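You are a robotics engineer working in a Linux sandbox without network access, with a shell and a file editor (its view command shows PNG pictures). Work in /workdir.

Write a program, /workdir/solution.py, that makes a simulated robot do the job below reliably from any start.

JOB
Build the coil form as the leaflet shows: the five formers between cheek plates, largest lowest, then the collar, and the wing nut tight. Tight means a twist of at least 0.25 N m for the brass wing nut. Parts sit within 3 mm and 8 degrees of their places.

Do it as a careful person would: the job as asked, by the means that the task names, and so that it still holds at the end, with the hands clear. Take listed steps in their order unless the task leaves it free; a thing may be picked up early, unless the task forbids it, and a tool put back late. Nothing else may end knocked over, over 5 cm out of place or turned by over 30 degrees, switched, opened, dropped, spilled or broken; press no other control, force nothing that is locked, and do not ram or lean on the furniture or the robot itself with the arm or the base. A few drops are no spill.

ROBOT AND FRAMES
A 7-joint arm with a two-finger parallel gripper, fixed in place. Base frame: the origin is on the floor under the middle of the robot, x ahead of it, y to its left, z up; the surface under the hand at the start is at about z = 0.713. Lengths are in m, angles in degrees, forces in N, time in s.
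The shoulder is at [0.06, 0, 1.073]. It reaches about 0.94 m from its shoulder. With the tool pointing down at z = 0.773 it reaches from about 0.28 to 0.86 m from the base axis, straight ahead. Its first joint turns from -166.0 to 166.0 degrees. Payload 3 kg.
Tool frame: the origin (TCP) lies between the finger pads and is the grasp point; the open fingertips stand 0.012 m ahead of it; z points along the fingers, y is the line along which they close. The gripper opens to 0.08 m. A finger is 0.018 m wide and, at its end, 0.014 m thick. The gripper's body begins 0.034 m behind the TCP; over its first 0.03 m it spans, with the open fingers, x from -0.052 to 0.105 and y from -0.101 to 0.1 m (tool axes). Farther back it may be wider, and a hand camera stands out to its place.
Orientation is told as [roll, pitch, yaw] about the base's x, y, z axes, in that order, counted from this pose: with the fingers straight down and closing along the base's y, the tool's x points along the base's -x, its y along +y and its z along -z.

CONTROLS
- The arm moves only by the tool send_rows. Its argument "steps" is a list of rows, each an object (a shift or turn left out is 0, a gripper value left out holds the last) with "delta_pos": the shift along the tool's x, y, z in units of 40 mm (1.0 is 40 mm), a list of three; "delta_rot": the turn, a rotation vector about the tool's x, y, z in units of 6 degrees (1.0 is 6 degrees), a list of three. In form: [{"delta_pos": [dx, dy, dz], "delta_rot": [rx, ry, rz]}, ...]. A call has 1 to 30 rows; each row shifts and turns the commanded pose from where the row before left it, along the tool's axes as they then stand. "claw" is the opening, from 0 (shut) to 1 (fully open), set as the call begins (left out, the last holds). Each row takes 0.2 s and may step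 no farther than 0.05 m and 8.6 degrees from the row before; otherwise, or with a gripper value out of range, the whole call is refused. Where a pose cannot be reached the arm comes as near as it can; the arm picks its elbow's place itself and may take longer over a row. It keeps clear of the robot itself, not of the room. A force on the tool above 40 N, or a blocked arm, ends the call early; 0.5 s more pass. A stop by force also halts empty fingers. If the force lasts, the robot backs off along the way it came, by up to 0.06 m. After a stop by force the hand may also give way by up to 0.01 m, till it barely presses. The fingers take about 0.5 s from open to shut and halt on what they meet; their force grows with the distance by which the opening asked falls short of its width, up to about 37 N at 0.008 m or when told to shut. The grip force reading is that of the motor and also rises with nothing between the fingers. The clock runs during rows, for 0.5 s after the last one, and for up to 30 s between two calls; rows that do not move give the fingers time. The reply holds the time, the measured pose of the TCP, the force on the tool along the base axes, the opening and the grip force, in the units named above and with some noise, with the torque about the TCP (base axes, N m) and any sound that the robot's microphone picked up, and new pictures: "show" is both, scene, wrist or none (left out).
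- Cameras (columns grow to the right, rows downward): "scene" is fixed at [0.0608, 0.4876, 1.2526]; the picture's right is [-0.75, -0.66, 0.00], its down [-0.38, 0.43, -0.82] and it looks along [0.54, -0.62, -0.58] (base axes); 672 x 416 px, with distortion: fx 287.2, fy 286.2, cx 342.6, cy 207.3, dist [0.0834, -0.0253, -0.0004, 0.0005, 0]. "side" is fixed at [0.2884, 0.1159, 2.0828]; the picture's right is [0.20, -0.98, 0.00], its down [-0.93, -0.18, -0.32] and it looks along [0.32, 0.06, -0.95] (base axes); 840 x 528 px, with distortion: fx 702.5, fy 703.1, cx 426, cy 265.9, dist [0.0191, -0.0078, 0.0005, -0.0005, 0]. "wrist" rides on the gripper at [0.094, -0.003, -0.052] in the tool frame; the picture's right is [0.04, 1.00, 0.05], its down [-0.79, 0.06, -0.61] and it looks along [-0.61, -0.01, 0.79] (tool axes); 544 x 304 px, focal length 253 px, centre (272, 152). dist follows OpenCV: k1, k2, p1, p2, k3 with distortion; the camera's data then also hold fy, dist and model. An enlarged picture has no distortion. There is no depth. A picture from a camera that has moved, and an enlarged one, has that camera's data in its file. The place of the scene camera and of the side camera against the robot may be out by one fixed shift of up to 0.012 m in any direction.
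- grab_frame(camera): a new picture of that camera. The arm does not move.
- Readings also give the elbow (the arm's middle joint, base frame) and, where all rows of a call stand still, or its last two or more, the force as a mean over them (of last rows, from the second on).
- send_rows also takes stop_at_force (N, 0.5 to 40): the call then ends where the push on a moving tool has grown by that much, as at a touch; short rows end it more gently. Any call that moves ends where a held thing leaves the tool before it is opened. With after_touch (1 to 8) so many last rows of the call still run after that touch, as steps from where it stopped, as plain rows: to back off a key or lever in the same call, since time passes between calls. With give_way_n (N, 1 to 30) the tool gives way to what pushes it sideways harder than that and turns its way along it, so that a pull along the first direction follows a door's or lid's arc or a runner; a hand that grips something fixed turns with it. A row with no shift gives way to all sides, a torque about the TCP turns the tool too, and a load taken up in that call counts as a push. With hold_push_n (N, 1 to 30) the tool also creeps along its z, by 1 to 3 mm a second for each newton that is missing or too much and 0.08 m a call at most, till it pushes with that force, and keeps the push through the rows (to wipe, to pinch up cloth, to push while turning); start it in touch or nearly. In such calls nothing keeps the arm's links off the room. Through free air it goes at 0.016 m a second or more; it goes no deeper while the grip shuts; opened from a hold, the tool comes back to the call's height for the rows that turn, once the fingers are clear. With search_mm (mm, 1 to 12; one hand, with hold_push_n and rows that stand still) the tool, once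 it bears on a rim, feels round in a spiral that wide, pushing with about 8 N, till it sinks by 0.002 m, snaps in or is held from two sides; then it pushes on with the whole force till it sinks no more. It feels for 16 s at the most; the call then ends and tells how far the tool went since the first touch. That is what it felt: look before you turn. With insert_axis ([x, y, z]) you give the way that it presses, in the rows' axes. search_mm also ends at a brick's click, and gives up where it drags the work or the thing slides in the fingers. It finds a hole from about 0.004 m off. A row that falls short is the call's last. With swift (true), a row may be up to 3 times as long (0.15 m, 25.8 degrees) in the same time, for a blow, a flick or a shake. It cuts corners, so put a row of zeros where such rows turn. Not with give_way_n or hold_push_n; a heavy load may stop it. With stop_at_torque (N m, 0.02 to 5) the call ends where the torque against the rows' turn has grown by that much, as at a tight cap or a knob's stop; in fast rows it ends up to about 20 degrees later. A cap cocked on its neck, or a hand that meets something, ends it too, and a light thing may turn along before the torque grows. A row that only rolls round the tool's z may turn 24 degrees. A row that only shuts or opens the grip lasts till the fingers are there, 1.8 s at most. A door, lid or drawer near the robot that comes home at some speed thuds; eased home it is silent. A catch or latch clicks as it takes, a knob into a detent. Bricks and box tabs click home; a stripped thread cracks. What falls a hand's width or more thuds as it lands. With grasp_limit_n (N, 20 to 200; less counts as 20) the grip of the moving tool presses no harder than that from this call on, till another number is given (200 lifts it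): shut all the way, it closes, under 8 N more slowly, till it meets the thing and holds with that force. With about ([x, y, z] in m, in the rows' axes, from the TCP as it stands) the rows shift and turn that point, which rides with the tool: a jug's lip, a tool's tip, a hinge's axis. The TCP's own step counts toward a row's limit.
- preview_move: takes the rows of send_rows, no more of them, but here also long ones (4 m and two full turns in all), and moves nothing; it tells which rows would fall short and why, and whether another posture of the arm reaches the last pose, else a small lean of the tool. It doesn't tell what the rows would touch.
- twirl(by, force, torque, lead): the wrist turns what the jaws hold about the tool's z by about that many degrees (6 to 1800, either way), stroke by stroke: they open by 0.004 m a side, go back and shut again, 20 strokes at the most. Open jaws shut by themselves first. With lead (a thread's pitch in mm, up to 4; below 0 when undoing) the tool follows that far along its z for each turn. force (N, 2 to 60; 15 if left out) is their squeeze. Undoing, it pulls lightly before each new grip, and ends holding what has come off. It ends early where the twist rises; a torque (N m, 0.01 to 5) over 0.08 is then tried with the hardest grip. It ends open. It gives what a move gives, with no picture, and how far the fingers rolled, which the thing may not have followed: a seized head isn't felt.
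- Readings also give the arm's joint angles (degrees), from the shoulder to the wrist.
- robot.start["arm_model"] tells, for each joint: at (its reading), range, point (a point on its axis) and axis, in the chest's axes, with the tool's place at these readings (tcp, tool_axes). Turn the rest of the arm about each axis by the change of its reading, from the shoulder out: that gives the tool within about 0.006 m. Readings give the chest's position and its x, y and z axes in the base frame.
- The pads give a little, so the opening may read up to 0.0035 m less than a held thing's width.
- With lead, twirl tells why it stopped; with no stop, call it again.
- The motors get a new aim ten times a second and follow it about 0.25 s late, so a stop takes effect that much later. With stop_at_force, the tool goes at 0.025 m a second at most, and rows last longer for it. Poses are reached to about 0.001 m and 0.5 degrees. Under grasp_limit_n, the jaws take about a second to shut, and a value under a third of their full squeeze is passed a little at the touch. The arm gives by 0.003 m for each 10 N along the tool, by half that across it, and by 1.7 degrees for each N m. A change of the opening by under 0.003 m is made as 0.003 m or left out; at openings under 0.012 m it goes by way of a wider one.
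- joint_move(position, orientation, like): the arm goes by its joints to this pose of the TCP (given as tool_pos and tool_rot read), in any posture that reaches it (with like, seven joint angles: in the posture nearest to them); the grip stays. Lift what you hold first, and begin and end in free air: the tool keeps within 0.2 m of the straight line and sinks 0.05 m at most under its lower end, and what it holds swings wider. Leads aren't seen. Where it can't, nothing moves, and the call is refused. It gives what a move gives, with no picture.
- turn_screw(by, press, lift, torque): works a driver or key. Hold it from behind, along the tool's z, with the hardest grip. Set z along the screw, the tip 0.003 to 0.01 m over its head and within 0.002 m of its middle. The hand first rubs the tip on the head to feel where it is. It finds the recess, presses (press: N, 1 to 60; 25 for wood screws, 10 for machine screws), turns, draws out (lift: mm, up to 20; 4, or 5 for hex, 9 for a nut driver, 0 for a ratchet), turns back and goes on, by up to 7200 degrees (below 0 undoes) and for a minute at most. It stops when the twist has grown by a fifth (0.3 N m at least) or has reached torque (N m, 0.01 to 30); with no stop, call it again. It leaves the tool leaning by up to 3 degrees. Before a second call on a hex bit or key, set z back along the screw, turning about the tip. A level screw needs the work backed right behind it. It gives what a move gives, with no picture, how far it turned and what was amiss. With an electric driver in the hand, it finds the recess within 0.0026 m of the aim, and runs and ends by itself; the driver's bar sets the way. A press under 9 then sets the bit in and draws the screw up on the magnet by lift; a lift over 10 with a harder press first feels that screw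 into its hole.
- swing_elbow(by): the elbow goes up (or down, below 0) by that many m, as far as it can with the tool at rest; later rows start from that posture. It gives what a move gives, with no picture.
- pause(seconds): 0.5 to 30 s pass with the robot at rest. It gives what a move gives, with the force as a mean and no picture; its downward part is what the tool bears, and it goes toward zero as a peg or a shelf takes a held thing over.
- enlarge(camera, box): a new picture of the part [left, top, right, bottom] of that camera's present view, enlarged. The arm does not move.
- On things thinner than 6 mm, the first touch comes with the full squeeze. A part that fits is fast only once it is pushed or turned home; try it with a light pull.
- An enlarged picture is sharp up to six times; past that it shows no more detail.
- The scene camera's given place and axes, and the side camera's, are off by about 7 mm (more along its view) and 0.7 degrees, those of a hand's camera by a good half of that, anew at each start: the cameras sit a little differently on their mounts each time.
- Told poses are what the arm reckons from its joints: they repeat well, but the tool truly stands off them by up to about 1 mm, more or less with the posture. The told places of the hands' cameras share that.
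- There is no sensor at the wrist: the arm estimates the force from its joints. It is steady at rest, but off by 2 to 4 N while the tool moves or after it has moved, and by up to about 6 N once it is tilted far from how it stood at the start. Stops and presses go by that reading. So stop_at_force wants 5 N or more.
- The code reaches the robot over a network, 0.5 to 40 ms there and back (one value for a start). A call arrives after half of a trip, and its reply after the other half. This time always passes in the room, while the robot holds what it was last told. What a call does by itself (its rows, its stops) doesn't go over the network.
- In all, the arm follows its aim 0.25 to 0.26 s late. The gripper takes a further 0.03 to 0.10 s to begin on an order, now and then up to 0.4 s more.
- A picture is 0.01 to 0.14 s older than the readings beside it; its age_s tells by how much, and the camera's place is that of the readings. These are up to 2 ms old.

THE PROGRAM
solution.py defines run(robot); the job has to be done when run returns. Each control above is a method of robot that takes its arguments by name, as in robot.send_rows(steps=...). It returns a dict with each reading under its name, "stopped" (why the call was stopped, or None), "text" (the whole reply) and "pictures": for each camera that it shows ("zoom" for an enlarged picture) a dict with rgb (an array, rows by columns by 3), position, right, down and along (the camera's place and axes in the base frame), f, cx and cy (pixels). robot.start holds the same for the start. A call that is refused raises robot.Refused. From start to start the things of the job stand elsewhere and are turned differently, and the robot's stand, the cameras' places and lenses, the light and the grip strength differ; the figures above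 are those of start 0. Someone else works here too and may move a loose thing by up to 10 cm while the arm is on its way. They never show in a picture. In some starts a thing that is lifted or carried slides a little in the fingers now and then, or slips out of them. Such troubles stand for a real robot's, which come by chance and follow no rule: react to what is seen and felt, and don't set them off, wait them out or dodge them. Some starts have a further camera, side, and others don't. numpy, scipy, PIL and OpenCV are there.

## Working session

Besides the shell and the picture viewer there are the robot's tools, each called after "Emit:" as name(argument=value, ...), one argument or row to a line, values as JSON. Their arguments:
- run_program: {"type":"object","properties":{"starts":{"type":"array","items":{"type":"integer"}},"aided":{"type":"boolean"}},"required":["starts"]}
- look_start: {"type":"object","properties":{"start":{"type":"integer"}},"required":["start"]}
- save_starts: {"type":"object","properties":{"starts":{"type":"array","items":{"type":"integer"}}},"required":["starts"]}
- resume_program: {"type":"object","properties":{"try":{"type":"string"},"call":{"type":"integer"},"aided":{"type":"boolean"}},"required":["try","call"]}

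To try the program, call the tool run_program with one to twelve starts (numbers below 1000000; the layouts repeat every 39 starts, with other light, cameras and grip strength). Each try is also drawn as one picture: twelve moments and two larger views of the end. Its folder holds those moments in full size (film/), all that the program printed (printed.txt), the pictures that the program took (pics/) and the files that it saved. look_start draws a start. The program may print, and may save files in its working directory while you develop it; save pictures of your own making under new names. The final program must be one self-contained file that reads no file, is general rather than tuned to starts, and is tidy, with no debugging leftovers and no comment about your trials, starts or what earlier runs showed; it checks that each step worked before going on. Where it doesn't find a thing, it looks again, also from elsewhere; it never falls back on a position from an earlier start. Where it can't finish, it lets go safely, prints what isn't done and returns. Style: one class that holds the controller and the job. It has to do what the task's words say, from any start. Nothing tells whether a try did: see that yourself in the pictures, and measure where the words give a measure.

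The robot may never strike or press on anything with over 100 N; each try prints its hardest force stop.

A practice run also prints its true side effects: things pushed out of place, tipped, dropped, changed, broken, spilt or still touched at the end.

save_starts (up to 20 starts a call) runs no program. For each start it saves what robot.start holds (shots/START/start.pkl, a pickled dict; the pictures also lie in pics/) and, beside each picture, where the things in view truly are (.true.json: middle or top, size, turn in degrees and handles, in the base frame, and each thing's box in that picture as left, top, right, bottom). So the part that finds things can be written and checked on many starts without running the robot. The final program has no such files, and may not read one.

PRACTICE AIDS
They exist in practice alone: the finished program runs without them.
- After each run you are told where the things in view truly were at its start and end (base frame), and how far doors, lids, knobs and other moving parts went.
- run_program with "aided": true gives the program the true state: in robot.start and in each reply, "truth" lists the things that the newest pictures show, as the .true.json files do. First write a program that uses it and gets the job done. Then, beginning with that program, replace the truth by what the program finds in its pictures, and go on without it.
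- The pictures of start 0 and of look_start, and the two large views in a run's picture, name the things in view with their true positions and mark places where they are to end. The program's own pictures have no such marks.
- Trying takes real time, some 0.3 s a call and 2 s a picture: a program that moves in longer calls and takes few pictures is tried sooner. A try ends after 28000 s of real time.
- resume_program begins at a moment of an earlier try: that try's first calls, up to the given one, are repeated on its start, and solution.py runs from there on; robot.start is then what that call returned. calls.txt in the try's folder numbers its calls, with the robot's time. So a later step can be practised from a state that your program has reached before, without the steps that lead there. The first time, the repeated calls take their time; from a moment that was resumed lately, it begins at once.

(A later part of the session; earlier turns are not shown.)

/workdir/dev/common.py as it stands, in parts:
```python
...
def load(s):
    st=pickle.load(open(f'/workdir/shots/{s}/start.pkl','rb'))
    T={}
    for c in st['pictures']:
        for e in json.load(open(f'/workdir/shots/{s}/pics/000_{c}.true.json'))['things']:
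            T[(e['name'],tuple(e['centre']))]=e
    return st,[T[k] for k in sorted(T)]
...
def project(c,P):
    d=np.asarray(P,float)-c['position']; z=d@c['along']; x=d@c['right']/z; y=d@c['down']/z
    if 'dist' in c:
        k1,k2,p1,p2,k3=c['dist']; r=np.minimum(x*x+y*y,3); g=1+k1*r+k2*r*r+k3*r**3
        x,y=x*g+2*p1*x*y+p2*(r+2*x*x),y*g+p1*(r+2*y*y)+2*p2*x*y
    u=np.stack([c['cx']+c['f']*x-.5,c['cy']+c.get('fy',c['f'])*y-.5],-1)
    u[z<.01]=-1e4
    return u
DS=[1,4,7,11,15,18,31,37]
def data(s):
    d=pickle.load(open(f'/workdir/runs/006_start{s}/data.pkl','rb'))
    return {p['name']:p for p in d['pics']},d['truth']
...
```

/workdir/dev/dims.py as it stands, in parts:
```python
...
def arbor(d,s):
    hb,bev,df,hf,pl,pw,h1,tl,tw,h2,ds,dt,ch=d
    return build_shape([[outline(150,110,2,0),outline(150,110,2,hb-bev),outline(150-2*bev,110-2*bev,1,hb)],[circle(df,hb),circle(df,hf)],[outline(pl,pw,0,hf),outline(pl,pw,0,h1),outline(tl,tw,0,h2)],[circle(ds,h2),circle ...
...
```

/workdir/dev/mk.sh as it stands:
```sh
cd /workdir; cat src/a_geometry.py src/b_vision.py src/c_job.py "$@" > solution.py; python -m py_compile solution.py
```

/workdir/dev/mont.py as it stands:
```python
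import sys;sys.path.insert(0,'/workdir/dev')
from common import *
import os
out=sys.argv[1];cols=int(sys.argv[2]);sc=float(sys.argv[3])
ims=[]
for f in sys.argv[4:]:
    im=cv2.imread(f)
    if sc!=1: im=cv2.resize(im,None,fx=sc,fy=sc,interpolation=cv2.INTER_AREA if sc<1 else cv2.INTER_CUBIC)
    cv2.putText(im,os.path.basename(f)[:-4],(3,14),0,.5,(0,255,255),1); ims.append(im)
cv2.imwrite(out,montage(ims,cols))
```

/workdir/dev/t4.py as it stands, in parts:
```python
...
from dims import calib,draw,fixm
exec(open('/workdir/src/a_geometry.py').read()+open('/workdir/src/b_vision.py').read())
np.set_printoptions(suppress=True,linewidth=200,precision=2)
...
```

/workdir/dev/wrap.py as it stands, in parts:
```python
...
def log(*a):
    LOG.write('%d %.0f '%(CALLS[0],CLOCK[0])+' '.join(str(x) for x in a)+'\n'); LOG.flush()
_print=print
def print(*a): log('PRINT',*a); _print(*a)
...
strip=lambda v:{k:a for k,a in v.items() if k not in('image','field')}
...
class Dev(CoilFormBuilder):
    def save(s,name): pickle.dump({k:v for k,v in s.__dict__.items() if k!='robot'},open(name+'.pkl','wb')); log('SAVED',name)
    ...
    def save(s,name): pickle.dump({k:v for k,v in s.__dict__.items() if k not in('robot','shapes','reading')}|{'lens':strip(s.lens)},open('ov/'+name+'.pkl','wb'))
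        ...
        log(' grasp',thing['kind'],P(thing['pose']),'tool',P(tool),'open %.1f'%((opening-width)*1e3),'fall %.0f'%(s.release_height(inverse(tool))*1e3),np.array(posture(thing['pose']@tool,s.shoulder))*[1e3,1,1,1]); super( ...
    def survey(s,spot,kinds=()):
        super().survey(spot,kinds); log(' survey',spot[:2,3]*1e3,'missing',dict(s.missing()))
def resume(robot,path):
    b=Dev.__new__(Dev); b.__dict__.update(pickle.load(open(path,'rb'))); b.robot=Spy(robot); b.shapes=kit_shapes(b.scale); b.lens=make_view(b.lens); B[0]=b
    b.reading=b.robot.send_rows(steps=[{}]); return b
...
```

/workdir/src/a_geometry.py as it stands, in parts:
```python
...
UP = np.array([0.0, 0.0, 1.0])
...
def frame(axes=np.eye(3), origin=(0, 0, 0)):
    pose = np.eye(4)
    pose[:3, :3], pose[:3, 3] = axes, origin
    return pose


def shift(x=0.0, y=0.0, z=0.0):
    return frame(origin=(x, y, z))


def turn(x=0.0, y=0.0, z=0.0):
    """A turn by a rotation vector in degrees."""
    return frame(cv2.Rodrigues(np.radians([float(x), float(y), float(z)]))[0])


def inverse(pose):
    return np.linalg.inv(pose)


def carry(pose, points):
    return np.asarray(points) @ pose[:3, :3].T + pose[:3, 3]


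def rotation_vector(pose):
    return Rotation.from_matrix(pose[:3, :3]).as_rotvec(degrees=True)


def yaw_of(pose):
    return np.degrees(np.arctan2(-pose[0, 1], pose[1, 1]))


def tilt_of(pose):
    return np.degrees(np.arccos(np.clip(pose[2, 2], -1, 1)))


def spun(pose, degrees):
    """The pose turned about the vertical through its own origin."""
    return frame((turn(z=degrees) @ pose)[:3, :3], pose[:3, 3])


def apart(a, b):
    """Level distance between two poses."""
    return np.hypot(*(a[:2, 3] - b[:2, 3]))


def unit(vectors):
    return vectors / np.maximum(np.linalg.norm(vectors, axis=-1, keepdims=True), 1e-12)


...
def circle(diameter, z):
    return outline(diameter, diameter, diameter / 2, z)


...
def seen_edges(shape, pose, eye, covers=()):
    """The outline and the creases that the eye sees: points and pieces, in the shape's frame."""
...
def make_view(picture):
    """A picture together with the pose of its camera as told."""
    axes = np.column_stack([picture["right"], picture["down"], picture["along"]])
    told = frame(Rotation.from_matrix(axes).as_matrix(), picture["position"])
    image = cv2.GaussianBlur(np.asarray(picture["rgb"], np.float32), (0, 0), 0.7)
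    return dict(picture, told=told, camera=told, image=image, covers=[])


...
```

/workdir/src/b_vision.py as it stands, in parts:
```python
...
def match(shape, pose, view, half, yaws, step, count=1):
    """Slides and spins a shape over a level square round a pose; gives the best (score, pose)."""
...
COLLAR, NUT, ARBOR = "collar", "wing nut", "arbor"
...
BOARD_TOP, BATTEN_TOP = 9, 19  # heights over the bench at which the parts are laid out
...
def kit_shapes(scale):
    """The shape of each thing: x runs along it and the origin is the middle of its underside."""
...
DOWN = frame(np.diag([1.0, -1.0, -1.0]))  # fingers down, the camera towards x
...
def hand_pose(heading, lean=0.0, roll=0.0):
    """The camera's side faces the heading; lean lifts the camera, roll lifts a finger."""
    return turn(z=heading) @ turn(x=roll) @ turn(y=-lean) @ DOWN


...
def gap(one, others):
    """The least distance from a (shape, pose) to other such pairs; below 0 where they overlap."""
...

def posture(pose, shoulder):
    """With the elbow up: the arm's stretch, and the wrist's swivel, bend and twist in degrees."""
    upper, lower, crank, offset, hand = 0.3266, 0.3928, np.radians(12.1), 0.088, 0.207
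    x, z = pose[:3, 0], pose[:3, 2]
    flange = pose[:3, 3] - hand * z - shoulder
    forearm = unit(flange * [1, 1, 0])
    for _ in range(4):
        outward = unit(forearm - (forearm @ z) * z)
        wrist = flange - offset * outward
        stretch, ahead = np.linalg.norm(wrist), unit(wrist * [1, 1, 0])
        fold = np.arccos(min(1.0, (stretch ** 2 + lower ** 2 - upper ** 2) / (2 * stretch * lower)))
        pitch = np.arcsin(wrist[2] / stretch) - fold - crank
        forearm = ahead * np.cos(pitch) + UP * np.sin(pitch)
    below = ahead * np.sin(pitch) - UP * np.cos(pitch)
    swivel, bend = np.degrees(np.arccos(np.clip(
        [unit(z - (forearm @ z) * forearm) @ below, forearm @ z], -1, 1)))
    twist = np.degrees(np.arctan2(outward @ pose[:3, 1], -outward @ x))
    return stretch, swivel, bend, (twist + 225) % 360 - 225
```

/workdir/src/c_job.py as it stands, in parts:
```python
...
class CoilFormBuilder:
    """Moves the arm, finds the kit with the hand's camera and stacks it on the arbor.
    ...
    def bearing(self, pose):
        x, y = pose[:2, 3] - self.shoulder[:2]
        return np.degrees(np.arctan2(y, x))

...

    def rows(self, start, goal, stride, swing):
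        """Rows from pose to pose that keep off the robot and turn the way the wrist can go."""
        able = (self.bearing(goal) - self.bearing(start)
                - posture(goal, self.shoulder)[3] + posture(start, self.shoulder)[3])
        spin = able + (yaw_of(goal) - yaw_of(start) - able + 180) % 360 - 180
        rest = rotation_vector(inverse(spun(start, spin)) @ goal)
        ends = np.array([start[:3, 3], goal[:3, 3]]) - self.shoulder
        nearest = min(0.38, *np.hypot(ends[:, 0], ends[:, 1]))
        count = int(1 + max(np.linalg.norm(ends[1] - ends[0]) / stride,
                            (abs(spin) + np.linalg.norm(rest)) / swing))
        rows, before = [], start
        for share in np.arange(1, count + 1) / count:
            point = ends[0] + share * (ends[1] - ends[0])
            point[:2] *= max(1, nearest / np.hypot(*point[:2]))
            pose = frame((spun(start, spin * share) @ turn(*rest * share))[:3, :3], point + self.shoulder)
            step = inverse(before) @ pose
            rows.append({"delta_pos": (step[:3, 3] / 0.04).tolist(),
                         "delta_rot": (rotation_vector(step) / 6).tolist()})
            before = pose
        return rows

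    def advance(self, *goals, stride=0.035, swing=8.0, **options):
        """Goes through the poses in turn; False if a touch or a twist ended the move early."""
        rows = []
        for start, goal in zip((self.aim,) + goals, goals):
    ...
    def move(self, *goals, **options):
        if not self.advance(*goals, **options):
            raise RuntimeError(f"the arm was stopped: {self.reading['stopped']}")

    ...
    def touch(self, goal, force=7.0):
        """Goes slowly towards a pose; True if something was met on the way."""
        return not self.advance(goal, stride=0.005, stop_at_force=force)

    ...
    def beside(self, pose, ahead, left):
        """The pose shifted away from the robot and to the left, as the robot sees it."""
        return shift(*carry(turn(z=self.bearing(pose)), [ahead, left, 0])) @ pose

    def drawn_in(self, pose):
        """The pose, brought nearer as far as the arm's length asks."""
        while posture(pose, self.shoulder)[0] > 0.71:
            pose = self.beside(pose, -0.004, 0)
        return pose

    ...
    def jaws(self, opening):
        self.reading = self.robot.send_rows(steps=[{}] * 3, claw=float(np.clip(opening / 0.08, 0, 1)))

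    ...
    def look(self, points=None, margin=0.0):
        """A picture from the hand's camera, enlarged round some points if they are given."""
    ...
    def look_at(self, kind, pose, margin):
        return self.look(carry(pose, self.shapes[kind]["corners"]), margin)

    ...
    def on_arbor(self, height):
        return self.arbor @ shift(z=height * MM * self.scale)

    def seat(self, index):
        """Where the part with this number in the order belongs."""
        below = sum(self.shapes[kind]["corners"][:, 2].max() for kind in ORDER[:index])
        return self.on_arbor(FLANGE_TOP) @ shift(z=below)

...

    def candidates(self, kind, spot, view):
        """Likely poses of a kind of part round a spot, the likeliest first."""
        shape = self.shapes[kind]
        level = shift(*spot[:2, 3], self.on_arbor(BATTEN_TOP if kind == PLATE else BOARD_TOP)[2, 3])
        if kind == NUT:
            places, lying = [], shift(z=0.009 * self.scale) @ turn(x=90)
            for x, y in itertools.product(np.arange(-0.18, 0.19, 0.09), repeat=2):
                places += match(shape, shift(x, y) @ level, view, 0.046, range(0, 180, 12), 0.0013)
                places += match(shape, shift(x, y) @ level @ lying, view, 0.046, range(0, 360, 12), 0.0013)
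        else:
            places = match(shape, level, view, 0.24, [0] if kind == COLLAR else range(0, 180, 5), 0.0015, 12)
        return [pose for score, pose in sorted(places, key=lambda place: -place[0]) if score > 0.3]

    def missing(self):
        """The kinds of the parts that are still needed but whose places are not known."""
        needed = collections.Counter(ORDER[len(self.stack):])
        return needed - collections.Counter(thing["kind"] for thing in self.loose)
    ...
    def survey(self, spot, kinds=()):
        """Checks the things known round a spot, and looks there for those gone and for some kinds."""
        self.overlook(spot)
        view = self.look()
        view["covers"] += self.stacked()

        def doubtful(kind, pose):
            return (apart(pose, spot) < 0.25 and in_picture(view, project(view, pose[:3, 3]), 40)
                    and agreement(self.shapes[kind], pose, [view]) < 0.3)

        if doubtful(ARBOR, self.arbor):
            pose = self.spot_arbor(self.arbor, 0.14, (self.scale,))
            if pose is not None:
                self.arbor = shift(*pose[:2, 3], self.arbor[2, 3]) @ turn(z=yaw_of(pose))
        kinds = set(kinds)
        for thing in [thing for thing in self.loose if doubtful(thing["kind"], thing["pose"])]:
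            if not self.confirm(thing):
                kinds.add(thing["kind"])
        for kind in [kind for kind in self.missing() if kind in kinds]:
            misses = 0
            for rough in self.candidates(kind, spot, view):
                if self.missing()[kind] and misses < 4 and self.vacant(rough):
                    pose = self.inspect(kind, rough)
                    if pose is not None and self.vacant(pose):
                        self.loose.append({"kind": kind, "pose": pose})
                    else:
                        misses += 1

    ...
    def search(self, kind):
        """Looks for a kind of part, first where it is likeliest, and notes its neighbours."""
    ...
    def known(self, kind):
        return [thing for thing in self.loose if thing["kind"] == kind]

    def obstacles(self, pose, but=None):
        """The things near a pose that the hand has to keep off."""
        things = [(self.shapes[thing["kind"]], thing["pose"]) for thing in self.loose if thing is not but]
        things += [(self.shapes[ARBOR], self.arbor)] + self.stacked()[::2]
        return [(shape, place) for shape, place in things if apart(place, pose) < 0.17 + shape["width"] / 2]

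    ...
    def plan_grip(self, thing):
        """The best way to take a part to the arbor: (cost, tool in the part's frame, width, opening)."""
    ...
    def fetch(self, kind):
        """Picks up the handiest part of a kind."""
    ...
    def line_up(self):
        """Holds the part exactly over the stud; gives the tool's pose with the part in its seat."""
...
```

View /workdir/runs/009_start1/film.png

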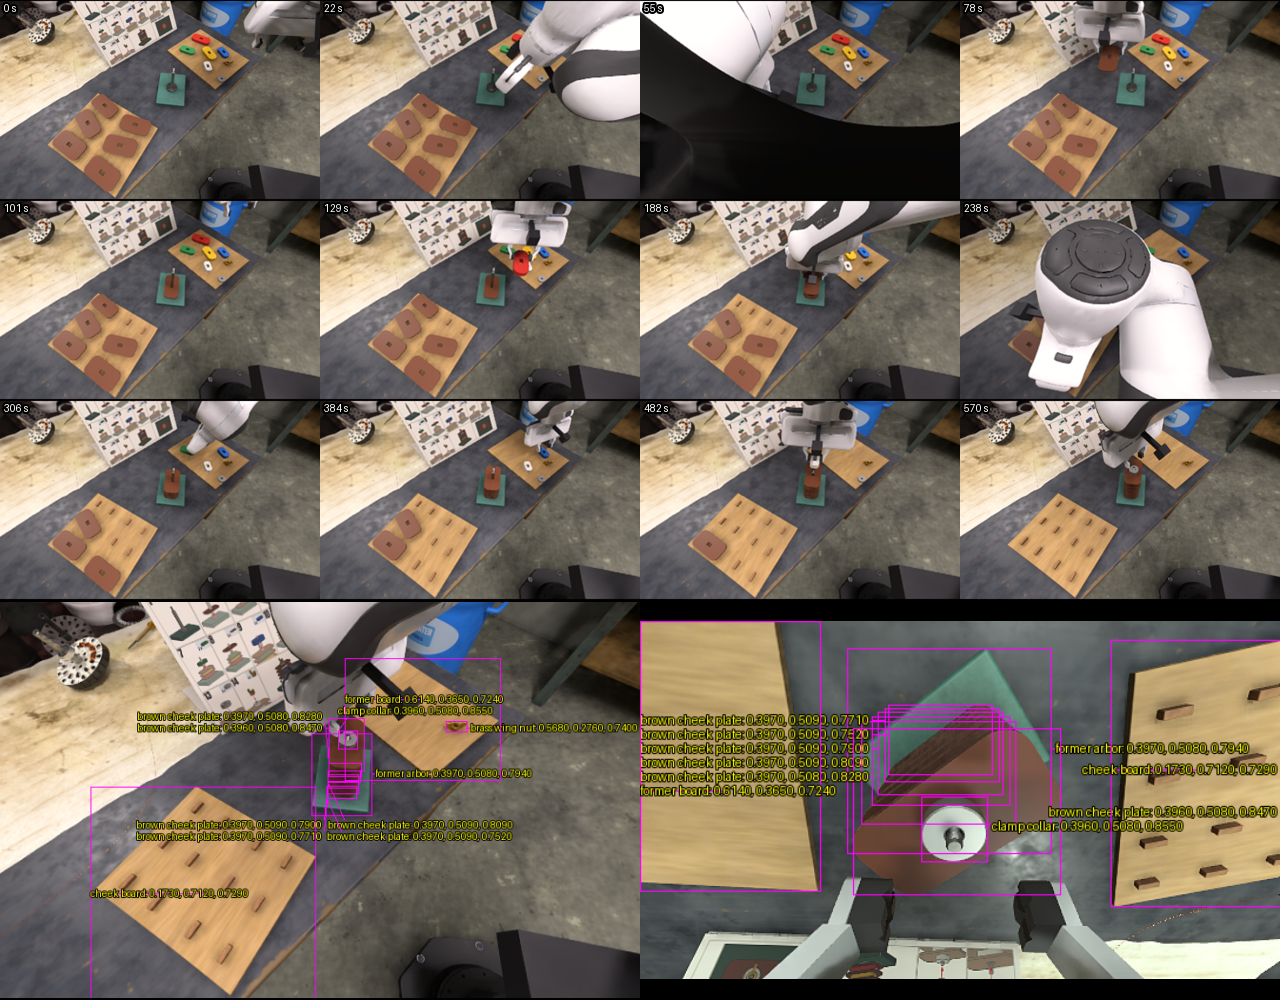

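```bash
cd /workdir && cat > dev/h.py <<'E'
import os; os.environ['OPENBLAS_NUM_THREADS']='1'
import pickle,sys,time,glob; sys.path[:0]=['/workdir/dev']
from common import load,data,DS,montage,lab
exec(''.join(open('/workdir/src/%s.py'%n).read() for n in('a_geometry','b_vision','c_job')))
np.set_printoptions(suppress=True,linewidth=200,precision=1)
def P(p): return None if p is None else '%s y%.1f t%.1f'%(p[:3,3]*1e3,yaw_of(p),tilt_of(p))
def state(path):
    b=CoilFormBuilder.__new__(CoilFormBuilder); b.__dict__.update(pickle.load(open(path,'rb'))); b.shapes=kit_shapes(b.scale); b.lens=make_view(b.lens); return b
def draw(view,shape,pose,im=None,col=(255,0,255)):
    im=view['rgb'][...,::-1].copy() if im is None else im; Q,T=seen_edges(shape,pose,view['camera'][:3,3],view['covers'])
    for u in project(view,carry(pose,Q)):
        if abs(u).max()<5000: cv2.circle(im,tuple(int(a*16) for a in u),10,col,-1,cv2.LINE_AA,4)
    return im
def fitcase(path):
    kind,p0,p,views,scale,tool=pickle.load(open(path,'rb'))
    views=[dict(v,image=make_view(v)['image']) for v in views]
    kind=[k for k in kit_shapes(scale) if k.startswith(kind)][0]
    return kind,p0,p,views,scale,tool
S=np.array([.06,0,1.073])
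E
python - <<'E'
exec(open('/workdir/dev/h.py').read())
for yaw in (70,80,84,86.5,90,100):
  p=shift(.1483,.6481,.7393)@turn(z=yaw)@shift(-.0287,0,.0079)@hand_pose(0,20)
  print(yaw,np.array(posture(p,S))*[1e3,1,1,1], np.array(posture(shift(z=.15)@p,S))*[1e3,1,1,1])
b=state('runs/009_start1/ov/st210.pkl'); print(b.shoulder*1e3)
for t in b.known(PLATE):
    c,tool,w,o=b.plan_grip(t); print(P(t['pose']),c,P(tool),np.array(posture(t['pose']@tool,b.shoulder))*[1e3,1,1,1])
E
grep -n "^21[2-9]\|^22[0-9]\|^23[0-3]" runs/009_start1/calls.txt | cut -c1-100| tr '\n' ';'; grep -n "^212" runs/009_start1/log.txt
```

```text
70 [588.4   7.7  14.9 -66.1] [ 476.7   15.7   15.1 -152.4]
80 [634.6   1.5  23.  -30.2] [ 472.2    3.1   13.4 -174.7]
84 [638.2   1.3  23.7  24.7] [ 472.1    2.5   13.4 -184.2]
86.5 [619.7   1.4  20.1  46.6] [ 472.7    5.9   13.6 -190. ]
90 [602.3   1.4  17.   59.2] [ 474.    10.4   14.1 -198. ]
100 [572.4  18.1  13.1  73.3] [ 480.8   20.9   16.8 -218.1]
[  60.1   -0.2 1073. ]
[ 66.9 676.1 739.6] y66.6 t0.1 0.5338255223568507 [-28.7   0.    6.9] y-180.0 t170.0 [ 548.7   12.    18.9 -145.3]
[127.8 807.8 739.5] y66.4 t0.2 3.3513390599996837 [ 4.  -0.   6.9] y-0.0 t170.0 [707.6   4.2  48.   21.8]
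[148.3 648.1 739.3] y86.5 t0.0 0.28024830067811884 [-28.7   0.    7.9] y-180.0 t160.0 [619.7   1.4  20.1  46.7]
[204.2 780.8 739.2] y46.9 t0.1 0.9126369723685841 [-4.   0.   7.9] y-180.0 t160.0 [ 667.9   21.9   30.1 -128.6]
212:212 231.7 s grab_frame;213:213 237.8 s send_rows;214:214 239.0 s swing_elbow;215:215 245.6 s send_rows;216:216 249.3 s send_rows;217:217 249.3 s enlarge;218:218 250.3 s send_rows;219:219 251.3 s send_rows;220:220 252.2 s send_rows;221:221 253.1 s send_rows;222:222 254.7 s send_rows;223:223 256.0 s send_rows;224:224 257.5 s send_rows;225:225 264.1 s send_rows;226:226 270.6 s send_rows;227:227 275.5 s send_rows;228:228 277.1 s swing_elbow;229:229 277.1 s enlarge;230:230 277.1 s enlarge;231:231 279.3 s send_rows;232:232 279.3 s enlarge;233:233 279.3 s enlarge;88:212 232  survey [148.3 648.1] missing {'wing nut': 1}
89:212 232  grasp cheek plate [148.3 648.1 739.3] y86.5 t0.0 tool [-28.7   0.    7.9] y-180.0 t160.0 open 12.0 fall 0 [619.7   1.4  20.1  46.7]
```

```bash
cd /workdir && grep "inspect wing\|inspect collar\|inspect white" runs/009_start1/log.txt | cut -c1-120; cd runs/009_start1/ov; python ../../../dev/mont.py /tmp/m.png 6 0.25 $(ls *inspect_wing*.jpg | head -36); python -c "
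import cv2;print(cv2.imread('/tmp/m.png').shape)"
```

```text
120 95   fit 39 inspect white 0.92 d [ 0.1 -1.4  3.1] [0.  0.  1.4]
121 95   fit 41 inspect collar 0.92 d [ 0.7 -0.6  2.6] [-0.   0.  -0.1]
122 95   fit 43 inspect wing 0.42 d [  1.4   1.2 -10.7] [ 0.  -0.   2.6]
123 95   fit 45 inspect wing 0.41 d [ 0.6  1.7 -9.7] [-0.  -0.  -0.4]
124 95   fit 47 inspect wing 0.38 d [0.  1.  0.5] [-0.  -0.   3.2]
125 95   fit 49 inspect wing 0.20 d [0.9 0.6 0.1] [-0.   0.   3.1]
125 95   fit 50 inspect wing 0.28 d [ 0.8 -0.1  0.7] [-3.1 -5.1  1.3]
128 104   fit 51 inspect wing 0.29 d [-0.3  1.   0.4] [0.  0.  3.3]
129 104   fit 53 inspect wing 0.37 d [-0.1  0.6  4.2] [ 0.   0.  -0.1]
130 104   fit 55 inspect wing 0.26 d [ 0.6  0.7 -0.2] [-0. -0. -0.]
131 104   fit 57 inspect wing 0.28 d [-0.2 -0.9 -1.7] [ 0.  -0.  -1.3]
185 194   fit 69 inspect wing 0.41 d [ 0.8  2.  -9.7] [-0.  -0.  -1.1]
185 194   fit 70 inspect wing 0.51 d [ 1.8  1.3 -6.5] [ -0.1 -13.7  -0.4]
186 194   fit 71 inspect wing 0.33 d [ 0.8  0.8 -1.2] [ 0.  -0.   0.8]
187 194   fit 73 inspect wing 0.35 d [ 0.7  1.  -3.6] [-0.  -0.  -3.6]
188 194   fit 75 inspect wing 0.00 d [0. 0. 0.] [-0. -0. -0.]
243 292   fit 87 inspect wing 0.27 d [1.5 0.7 0.7] [ 0.  -0.   0.3]
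243 292   fit 88 inspect wing 0.36 d [ 1.4 -1.5 -2.2] [-3.5  5.3  4.3]
244 292   fit 89 inspect wing 0.22 d [ 0.1 -1.8 -3.3] [ 0.  -0.   0.1]
245 292   fit 91 inspect wing 0.00 d [0. 0. 0.] [ 0.  0. -0.]
246 292   fit 93 inspect wing 0.20 d [ 0.1 -3.  -6.3] [ 0.   0.  -0.3]
298 370   fit 105 inspect wing 0.25 d [-1.1  1.2 -4.7] [-0.  -0.   0.7]
299 370   fit 107 inspect wing 0.76 d [-0.2 -0.4  1. ] [-0.   0.   0.4]
356 457   fit 119 inspect white 0.98 d [ 0.8  0.  -1.5] [-0.  0. -0.]
427 548   fit 131 inspect collar 0.88 d [ 0.8  0.6 -1.3] [ 0.   0.  -0.3]
(304, 816, 3)
```

View /tmp/m.png

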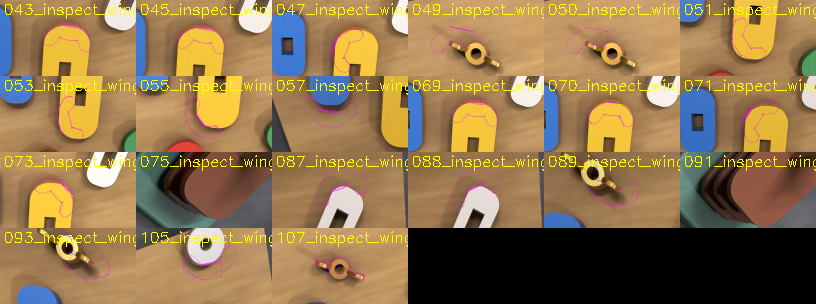

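```bash
cd /workdir && python - <<'E'
import re
s=open('src/b_vision.py').read()
i=s.index('def posture(')
s=s[:i]+'''def posture(pose, shoulder):
    """With the elbow up: the arm's stretch, and the wrist's swivel, bend and twist in degrees."""
    upper, lower, crank, offset, hand = 0.3266, 0.3928, np.radians(12.1), 0.088, 0.207
    x, y, z = pose[:3, :3].T
    twist = np.radians(np.arange(-225, 135, 2.0))[:, None]
    outward, hinge = y * np.sin(twist) - x * np.cos(twist), x * np.sin(twist) + y * np.cos(twist)
    wrist = pose[:3, 3] - hand * z - offset * outward - shoulder
    stretch, ahead = np.linalg.norm(wrist, axis=1), unit(wrist * [1, 1, 0])
    fold = np.arccos(np.minimum(1, (stretch ** 2 + lower ** 2 - upper ** 2) / (2 * stretch * lower)))
    pitch = (np.arcsin(wrist[:, 2] / stretch) - fold - crank)[:, None]
    forearm = ahead * np.cos(pitch) + UP * np.sin(pitch)
    swivel = np.arccos((ahead[:, 0] * hinge[:, 1] - ahead[:, 1] * hinge[:, 0]).clip(-1, 1))
    best = (30 * abs((hinge * forearm).sum(1)) + swivel).argmin()
    bend = np.arctan2(forearm[best] @ outward[best], forearm[best] @ z)
    return stretch[best], *np.degrees([swivel[best], bend, twist[best, 0]])
'''
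open('src/b_vision.py','w').write(s)
E
python - <<'E'
exec(open('/workdir/dev/h.py').read())
for yaw in (70,80,84,86.5,90,100):
  p=shift(.1483,.6481,.7393)@turn(z=yaw)@shift(-.0287,0,.0079)@hand_pose(0,20)
  print(yaw,np.array(posture(p,S))*[1e3,1,1,1], np.array(posture(shift(z=.15)@p,S))*[1e3,1,1,1])
def tool(p): return frame(Rotation.from_euler('xyz',p['tool_rot'],degrees=True).as_matrix()@np.diag([-1,1,-1]),p['tool_pos'])
D,T=data(7)
for k in list(D)[:40]:
    if 'z' not in k: print(k,np.array(posture(tool(D[k]),S)),D[k]['q'])
t=time.time()
for i in range(1000): posture(p,S)
print(time.time()-t)
for s in range(39):
    st,T=load(s); g=lambda n:[np.array(e['centre'][:2]) for e in T if n in e['name']]
    try: print(s,'%.0f'%(1e3*np.linalg.norm(g('collar')[0]-g('nut')[0])),'%.0f'%(1e3*np.linalg.norm(np.mean(g('coil former'),0)-g('nut')[0])),end=' | ')
    except Exception as e: print(s,'-',end=' | ')
E
```

```text
70 [ 518.5   47.8    3.6 -125. ] [ 476.5   16.2   15.1 -153. ]
80 [ 503.8   24.    -1.  -157. ] [ 472.2    3.    13.4 -175. ]
84 [ 498.8    1.4   -1.8 -183. ] [ 472.1    1.4   13.4 -183. ]
86.5 [ 508.1   32.9   -0.  -213. ] [ 472.5    5.2   13.6 -189. ]
90 [ 514.    42.1    1.6 -225. ] [ 473.8   10.2   14.1 -197. ]
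100 [523.1  52.2   6.1 115. ] [ 480.3   21.1   16.8 -217. ]
arbhigh [ 0.5  0.8 74.3  3. ] [74.1, 0.1, -7.9, 115.9, 0.3, 74.2, 2.2]
arb0 [ 0.4  0.9 43.9  1. ] [72.4, 4.5, -6.7, 131.7, 0.7, 43.9, 1.3]
arb1 [ 0.5  1.2 46.5 87. ] [83.6, 19.9, -14.9, 114.5, 6.8, 46.7, 81.4]
arb2 [ 0.6  0.5 74.5  1. ] [68.1, 31.5, -3.7, 94.2, 2.4, 74.5, -0.2]
arb3 [  0.5   0.4  43.4 -85. ] [51.6, 14.5, 6.8, 122.2, -2.3, 43.5, -83.8]
arb4 [   0.6    1.1   50.3 -173. ] [46.4, 27.3, 16.6, 103.6, -9.8, 50.7, -166.0]
arb5 [   0.4   11.9   13.3 -161. ] [47.8, 13.2, 12.9, 134.1, -20.3, 14.0, -155.0]
plats0 [   0.5    3.4   31.9 -169. ] [60.8, 21.4, 24.3, 113.3, -19.2, 33.5, -158.1]
plats1 [  0.6  24.1  56.4 -71. ] [83.7, 21.4, 7.6, 106.4, -27.3, 57.4, -68.9]
plats2 [ 0.6  0.8 64.8  1. ] [84.1, 22.6, 3.5, 102.7, -0.9, 64.9, 2.3]
plat0 [ 0.5  0.4 33.4  1. ] [87.6, 30.0, 2.5, 116.6, -2.6, 33.3, 3.0]
plat1 [ 0.5  0.7 33.5 89. ] [102.8, 31.5, -14.2, 115.5, 13.3, 34.3, 80.7]
plat2 [ 0.7  0.6 84.6  1. ] [87.0, 54.6, 4.1, 71.0, -2.7, 84.5, 2.2]
plat3 [  0.5   0.3  31.4 -89. ] [69.1, 29.9, 20.0, 119.9, -18.0, 32.8, -77.1]
plat4 [   0.5    0.2   31.9 -181. ] [51.6, 35.4, 36.1, 117.6, -34.1, 37.5, -158.6]
plat5 [  0.5  41.3  48.  -47. ] [94.8, 33.5, 5.3, 112.6, -44.5, 49.6, -45.2]
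plat6 [ 0.5  0.4 54.4  1. ] [86.4, 25.3, 4.2, 110.7, -1.9, 54.3, 2.7]
coils0 [   0.4    5.8   25.9 -167. ] [46.1, 8.9, -9.3, 130.5, -1.6, 25.8, -170.2]
0.05861020088195801
0 95 152 | 1 95 113 | 2 119 126 | 3 84 135 | 4 78 150 | 5 76 122 | 6 104 146 | 7 92 121 | 8 54 114 | 9 38 136 | 10 105 111 | 11 68 106 | 12 131 125 | 13 110 112 | 14 109 152 | 15 89 119 | 16 73 133 | 17 103 131 | 18 60 137 | 19 43 135 | 20 88 146 | 21 60 120 | 22 131 144 | 23 112 138 | 24 98 136 | 25 84 160 | 26 64 139 | 27 108 138 | 28 72 139 | 29 85 139 | 30 82 160 | 31 89 97 | 32 63 133 | 33 88 137 | 34 139 155 | 35 52 105 | 36 67 119 | 37 131 138 | 38 66 142 | 
```

```bash
cd /workdir && cat > dev/ed.py <<'E'
"""usage: from ed import *; rep(file, old, new); meth(name, text) replaces a method in c_job"""
import re
F={'a':'/workdir/src/a_geometry.py','b':'/workdir/src/b_vision.py','c':'/workdir/src/c_job.py','w':'/workdir/dev/wrap.py'}
def rep(f,old,new):
    s=open(F[f]).read(); assert s.count(old)==1,(s.count(old),old); open(F[f],'w').write(s.replace(old,new))
def span(s,name,ind):
    i=s.index('\n'+ind+'def '+name+'(')+1
    m=re.compile(r'\n\n+(?='+ind+r'(def |# --|@)|\S)').search(s,i)
    return i,(m.start()+1 if m else len(s))
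def meth(name,text,f='c',ind='    '):
    s=open(F[f]).read(); i,j=span(s,name,ind); text=text.strip('\n')
    open(F[f],'w').write(s[:i]+text+'\n'+s[j:] if text else s[:i]+s[j:].lstrip('\n'))
def after(name,text,f='c',ind='    '):
    s=open(F[f]).read(); i,j=span(s,name,ind); open(F[f],'w').write(s[:j]+('\n' if ind else '\n\n')+text.strip('\n')+'\n'+s[j:])
def func(f,name,text): meth(name,text,f,'')
E
cd dev && python - <<'E'
from ed import *
meth('rows','''
    def rows(self, start, goal, stride, swing):
        """Rows from pose to pose that keep within reach and turn the way the wrist can go."""
        first, last = posture(start, self.shoulder), posture(goal, self.shoulder)
        able = self.bearing(goal) - self.bearing(start) - last[3] + first[3]
        spin = able + (yaw_of(goal) - yaw_of(start) - able + 180) % 360 - 180
        rest = rotation_vector(inverse(spun(start, spin)) @ goal)
        ends = np.array([start[:3, 3], goal[:3, 3]]) - self.shoulder
        nearest = min(0.38, *np.hypot(ends[:, 0], ends[:, 1]))

        def on_the_way(share):
            point = ends[0] + share * (ends[1] - ends[0])
            point[:2] *= max(1, nearest / np.hypot(*point[:2]))
            pose = frame((spun(start, spin * share) @ turn(*rest * share))[:3, :3], point + self.shoulder)
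            return self.drawn_in(pose, max(0.707, first[0], last[0]) + 0.001)

        least = max(np.linalg.norm(ends[1] - ends[0]) / stride, (abs(spin) + np.linalg.norm(rest)) / swing)
        for count in itertools.count(int(least) + 1):
            poses = [on_the_way(share) for share in np.linspace(0, 1, count + 1)]
            steps = [inverse(before) @ after for before, after in zip(poses, poses[1:])]
            if max(np.linalg.norm(step[:3, 3]) for step in steps) < 0.045:
                return [{"delta_pos": (step[:3, 3] / 0.04).tolist(),
                         "delta_rot": (rotation_vector(step) / 6).tolist()} for step in steps]
''')
meth('drawn_in','''
    def drawn_in(self, pose, stretch=0.707):
        """The pose, brought nearer as far as the arm's length asks."""
        while posture(pose, self.shoulder)[0] > stretch:
            pose = self.beside(pose, -0.002, 0)
        return pose
''')
meth('candidates','''
    def candidates(self, kind, spot, view):
        """Likely poses of a kind of part round a spot, the likeliest first."""
        shape = self.shapes[kind]
        level = shift(*spot[:2, 3], self.on_arbor(BATTEN_TOP if kind == PLATE else BOARD_TOP)[2, 3])
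        if kind != NUT:
            places = match(shape, level, view, 0.24, [0] if kind == COLLAR else range(0, 180, 5), 0.0015, 12)
        else:
            places, lying = [], shift(z=0.009 * self.scale) @ turn(x=90)
            for ahead, left in itertools.product((-0.12, -0.04, 0.04, 0.12), repeat=2):
                tile = self.beside(level, ahead, left)
                close = self.look(tile[None, :3, 3], 0.065)
                places += match(shape, tile, close, 0.042, range(0, 180, 9), 0.001, 2)
                places += match(shape, tile @ lying, close, 0.042, range(0, 360, 10), 0.001, 2)
        return [pose for score, pose in sorted(places, key=lambda place: -place[0]) if score > 0.3]
''')
meth('vacant','''
    def vacant(self, kind, pose):
        """Whether a part could lie there without cutting into a known thing."""
        return apart(pose, self.arbor) > 0.03 and gap((self.shapes[kind], pose), self.obstacles(pose)) > -0.0035 and all(
            apart(pose, thing["pose"]) > 0.03 for thing in self.known(kind))
''')
rep('c','self.vacant(rough)','self.vacant(kind, rough)'); rep('c','self.vacant(pose)','self.vacant(kind, pose)')
rep('w','''    def survey(s,''','''    def candidates(s,kind,spot,view):
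        t=time.process_time(); c=super().candidates(kind,spot,view)
        if kind==NUT: log('  nutc',len(c),'%.1fs'%(time.process_time()-t),[P(p) for p in c if s.vacant(kind,p)][:4])
        return c
    def survey(s,''')
E
cd .. && cat > dev/x1.py <<'E'
def run(robot):
    b=resume(robot,'/workdir/runs/009_start1/ov/end.pkl'); r=b.robot
    try:
        b.loose=[]
        b.fetch(NUT); seated=b.line_up(); log('seated',P(seated),'now',P(b.tool()))
        b.touch(seated,6); log('touch',P(b.tool()),'nut over collar %.1f'%((b.tool()[2,3]-seated[2,3])*1e3))
        b.save('touch'); pickle.dump(seated,open('ov/seated.pkl','wb'))
        def shot(n):
            v=b.look_at(NUT,b.seat(12),.012); cv2.imwrite('ov/n%02d.jpg'%n,v['rgb'][...,::-1]); log([e for e in r.truth if 'nut' in e['name']])
        shot(0)
        x=r.send_rows(steps=[{'delta_rot':[0,0,2.5]}]*12+[{}],hold_push_n=6); log(x['text']); b.reading=x; shot(1)
        x=r.twirl(by=400,force=15,torque=0.4,lead=1.25); log(x['text']); b.reading=x; shot(2)
    except Exception: log(traceback.format_exc()); _print('CRASH')
E
sh dev/mk.sh dev/wrap.py dev/x1.py
```

```text
(no output)
```

Emit:
resume_program(
  try="009_start1",
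  call=450,
  aided=true,
)

```text
start 1: the program ran to its end; ended at 644 s after 46 calls; force stops 0; side effects: the hand isn't clear of form cheek; picture: runs/010_start1/film.png
truly, at the start (base frame, m): former arbor middle [0.397, 0.508, 0.794], turned -88.0 degrees; brown cheek plate middle [0.067, 0.677, 0.741], turned 157.0 degrees; red coil former middle [0.709, 0.398, 0.736], turned 158.0 degrees; brown cheek plate middle [0.148, 0.648, 0.741], turned 176.0 degrees; yellow coil former middle [0.617, 0.358, 0.736], turned -58.0 degrees; brown cheek plate middle [0.223, 0.617, 0.741], turned -9.0 degrees; green coil former middle [0.624, 0.459, 0.736], turned 163.0 degrees; brown cheek plate middle [0.128, 0.809, 0.741], turned 156.0 degrees; blue coil former middle [0.632, 0.292, 0.736], turned -56.0 degrees; brown cheek plate middle [0.205, 0.781, 0.741], turned -43.0 degrees; white coil former middle [0.535, 0.364, 0.736], turned -74.0 degrees; brown cheek plate middle [0.278, 0.747, 0.741], turned 149.0 degrees; clamp collar middle [0.478, 0.305, 0.734], turned -113.0 degrees; brass wing nut middle [0.568, 0.276, 0.74], turned 102.0 degrees; former board middle [0.614, 0.365, 0.724], turned -40.0 degrees
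truly, at the end (base frame, m): former arbor middle [0.397, 0.508, 0.794], turned -88.0 degrees; brown cheek plate middle [0.397, 0.508, 0.809], turned 93.0 degrees; red coil former middle [0.397, 0.509, 0.762], turned -88.0 degrees; brown cheek plate middle [0.397, 0.509, 0.79], turned -88.0 degrees; yellow coil former middle [0.397, 0.508, 0.78], turned -88.0 degrees; brown cheek plate middle [0.397, 0.509, 0.752], turned -88.0 degrees; green coil former middle [0.396, 0.508, 0.799], turned -88.0 degrees; brown cheek plate middle [0.397, 0.508, 0.847], turned -87.0 degrees; blue coil former middle [0.397, 0.508, 0.818], turned -88.0 degrees; brown cheek plate middle [0.397, 0.508, 0.828], turned 92.0 degrees; white coil former middle [0.397, 0.508, 0.837], turned -88.0 degrees; brown cheek plate middle [0.397, 0.509, 0.771], turned -88.0 degrees; clamp collar middle [0.397, 0.508, 0.855], turned -80.0 degrees; brass wing nut middle [0.397, 0.508, 0.876], turned 26.0 degrees; former board middle [0.614, 0.365, 0.724], turned -40.0 degrees; cheek board middle [0.173, 0.712, 0.729], turned -22.0 degrees
```

```bash
cd /workdir && ls runs | tail -2; cat runs/010*/log.txt | cut -c1-400
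```

```text
009_start1
010_start1
20 575   nutc 7 2.3s ['[568.5 276.3 728.6] y99.0 t0.0', '[568.1 276.2 728.6] y99.0 t0.0', '[587.5 280.3 737.6] y-80.0 t90.0', '[551.1 265.2 737.6] y130.0 t90.0']
21 575   fit 1 inspect wing 0.79 d [ 0.5  0.5 -1.5] [0.  0.  1.1]
21 575  survey [621.6 359.6] missing {}
23 580  survey [568.3 276.2] missing {}
23 580  grasp wing nut [568.3 276.2 727.2] y103.1 t0.0 tool [ 0.   0.  14.5] y-0.0 t180.0 open 12.0 fall 0 [506.1   0.5  23.5 -75. ]
25 589   call send_rows {'stop_at_force': 12} [567.7 275.8 785.7] F [-0.9, -0.8, 2.3] Tz 0.07 w 0.0294 q7 -77.4 
26 589   fit 3 inspect wing 0.78 d [ 0.3  0.4 -0.3] [-0.   0.  -1.3]
29 593   call send_rows {'stop_at_force': 7.0} [567.  278.9 741.2] F [-1.6, -1.7, 3.0] Tz 0.11 w 0.0294 q7 -76.4 
30 594   call send_rows {'claw': 0.0} [567.  278.9 741.3] F [-1.8, -1.7, 3.1] Tz 0.09 w 0.0172 q7 -76.4 
37 602   fit 5 measure_arbor arbor 0.76 d [ 0.3 -0.   0.4] [ 0. -0.  0.]
39 604   fit 6 measure_grip wing 0.65 d [0.4 0.  1. ] [-1.1  1.7  0.1]
40 605 seated [395.6 508.  874.3] y-147.7 t177.8 now [395.5 508.  886.5] y-147.7 t177.9
41 606   call send_rows {'stop_at_force': 6} [395.7 507.8 879.1] F [-2.2, -0.3, 1.2] Tz 0.08 w 0.0172 q7 -147.4 stopped in row 3: the force on the tool changed by as much as was asked; the commanded pose now lies on the row's line, as far along as the tool got
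41 606 touch [395.7 507.8 879.1] y-147.7 t178.0 nut over collar 4.8
42 606 [{'name': 'brass wing nut', 'centre': [0.397, 0.508, 0.878], 'size': [0.045, 0.018, 0.022], 'yaw': -148.0, 'tilt': 0, 'foot_top_z': [0.867, 0.889]}]
43 609   call send_rows {'hold_push_n': 6} [397.4 508.8 878.8] F [-0.7, -0.2, 7.2] Tz 0.13 w 0.0172 q7 20.4 
43 609 time_s: 609.3
tool_pos: [0.3974, 0.5088, 0.8788]
tool_rot: [0.0, -2.5, 32.1]
wrist_force: [-0.7, -0.2, 7.2]
ft_torque: [0.25, -0.23, 0.13]
grip_width: 0.0172
finger_force: 33.9
joint angles: [68.2, 25.2, -11.9, 115.8, 6.5, 37.4, 20.4]
elbow: [0.153, 0.1861, 1.3248]
joints allow a turn about the tool's z of: [130.0, -270.0]
chest position: [-0.0, -0.0002, 1.073]
chest axes: [[1.0, 0.0, 0.0001], [0.0, 1.0, 0.0], [-0.0001, 0.0, 1.0]]
44 609 [{'name': 'brass wing nut', 'centre': [0.397, 0.508, 0.877], 'size': [0.045, 0.018, 0.022], 'yaw': 34.0, 'tilt': 0, 'foot_top_z': [0.866, 0.888]}]
45 644   call twirl {'by': 400, 'force': 15, 'torque': 0.4, 'lead': 1.25} [396.6 508.4 877.4] F [-2.0, -1.9, 1.5] Tz 0.05 w 0.0483 q7 61.5 fingers rolled: 400.0 | strokes: 4
45 644 time_s: 644.3
tool_pos: [0.3966, 0.5084, 0.8774]
tool_rot: [1.3, -1.5, -7.6]
wrist_force: [-2.0, -1.9, 1.5]
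mean force: [-1.62, -1.6, 1.4]
ft_torque: [0.33, -0.31, 0.05]
grip_width: 0.0483
finger_force: 0.2
joint angles: [64.6, 25.0, -8.2, 115.7, 4.3, 37.8, 61.5]
elbow: [0.1597, 0.1819, 1.3252]
chest position: [0.0001, -0.0002, 1.073]
chest axes: [[1.0, 0.0, 0.0], [0.0, 1.0, 0.0], [0.0, 0.0, 1.0]]
fingers rolled: 400.0
strokes: 4
46 644 [{'name': 'brass wing nut', 'centre': [0.397, 0.508, 0.876], 'size': [0.045, 0.018, 0.022], 'yaw': 26.0, 'tilt': 0, 'foot_top_z': [0.865, 0.887]}]
```

```bash
cd /workdir && tail -7 runs/010_start1/calls.txt; cat > dev/x1.py <<'E'
def run(robot):
    b=resume(robot,'/workdir/runs/010_start1/ov/touch.pkl'); r=b.robot
    try:
        def shot(n):
            v=b.look_at(NUT,b.seat(12),.012); cv2.imwrite('ov/n%02d.jpg'%n,v['rgb'][...,::-1]); log([(e['name'],e['centre'],e['yaw'],e['tilt'],{k:e[k] for k in e if k not in('name','centre','yaw','tilt','size')}) for e in r.truth if 'nut' in e['name'] or 'arbor' in e['name']])
        b.held=None
        for n in range(16):
            x=b.reading=r.send_rows(steps=[{'delta_rot':[0,0,1.5]}]*20+[{}],hold_push_n=8,stop_at_torque=0.4); shot(n)
            if x['stopped']: break
            b.aim=b.tool(); b.jaws(0.06)
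            top=shift(*b.arbor[:2,3],b.tool()[2,3])@turn(z=yaw_of(b.tool()))@DOWN
            b.move(top); b.jaws(0)
        log(x['text'])
        x=r.pause(seconds=1); log(x['tool_rot'],x['ft_torque'])
        for n in range(12):
            x=b.reading=r.send_rows(steps=[{'delta_rot':[0,0,.5]}]+[{}]*2,hold_push_n=20); log(x['tool_rot'],x['ft_torque']); shot(20+n)
    except Exception: log(traceback.format_exc()); _print('CRASH')
E
sh dev/mk.sh dev/wrap.py dev/x1.py
```

```text
490 605.0 s send_rows
491 606.1 s send_rows
492 606.2 s enlarge
493 609.3 s send_rows
494 609.3 s enlarge
495 644.3 s twirl
496 644.3 s enlarge
```

```bash
cd /workdir && sed -i 's/b.held=None/b.held=None; y0=yaw_of(b.tool())+180/; s/turn(z=yaw_of(b.tool()))@DOWN/turn(z=y0)@DOWN/' dev/x1.py && sh dev/mk.sh dev/wrap.py dev/x1.py
```

```text
(no output)
```

Emit:
resume_program(
  try="010_start1",
  call=491,
  aided=true,
)

```text
start 1: the program ran to its end; ended at 679 s after 48 calls; force stops 0; side effects: form cheek is still touched; picture: runs/011_start1/film.png
truly, at the start (base frame, m): former arbor middle [0.397, 0.508, 0.794], turned -88.0 degrees; brown cheek plate middle [0.067, 0.677, 0.741], turned 157.0 degrees; red coil former middle [0.709, 0.398, 0.736], turned 158.0 degrees; brown cheek plate middle [0.148, 0.648, 0.741], turned 176.0 degrees; yellow coil former middle [0.617, 0.358, 0.736], turned -58.0 degrees; brown cheek plate middle [0.223, 0.617, 0.741], turned -9.0 degrees; green coil former middle [0.624, 0.459, 0.736], turned 163.0 degrees; brown cheek plate middle [0.128, 0.809, 0.741], turned 156.0 degrees; blue coil former middle [0.632, 0.292, 0.736], turned -56.0 degrees; brown cheek plate middle [0.205, 0.781, 0.741], turned -43.0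 degrees; white coil former middle [0.535, 0.364, 0.736], turned -74.0 degrees; brown cheek plate middle [0.278, 0.747, 0.741], turned 149.0 degrees; clamp collar middle [0.478, 0.305, 0.734], turned -113.0 degrees; brass wing nut middle [0.568, 0.276, 0.74], turned 102.0 degrees; former board middle [0.614, 0.365, 0.724], turned -40.0 degrees
truly, at the end (base frame, m): former arbor middle [0.394, 0.511, 0.794], turned -98.0 degrees; brown cheek plate middle [0.394, 0.511, 0.809], turned 82.0 degrees; brown cheek plate middle [0.394, 0.511, 0.79], turned -98.0 degrees; brown cheek plate middle [0.394, 0.511, 0.752], turned -98.0 degrees; brown cheek plate middle [0.394, 0.511, 0.847], turned -101.0 degrees; brown cheek plate middle [0.394, 0.511, 0.828], turned 81.0 degrees; brown cheek plate middle [0.394, 0.511, 0.771], turned -98.0 degrees; clamp collar middle [0.394, 0.511, 0.855], turned -85.0 degrees; brass wing nut middle [0.394, 0.511, 0.876], turned 76.0 degrees; former board middle [0.614, 0.365, 0.724], turned -40.0 degrees; cheek board middle [0.173, 0.712, 0.729], turned -22.0 degrees; coil form leaflet middle [0.693, 0.732, 0.851], turned -40.0 degrees
```

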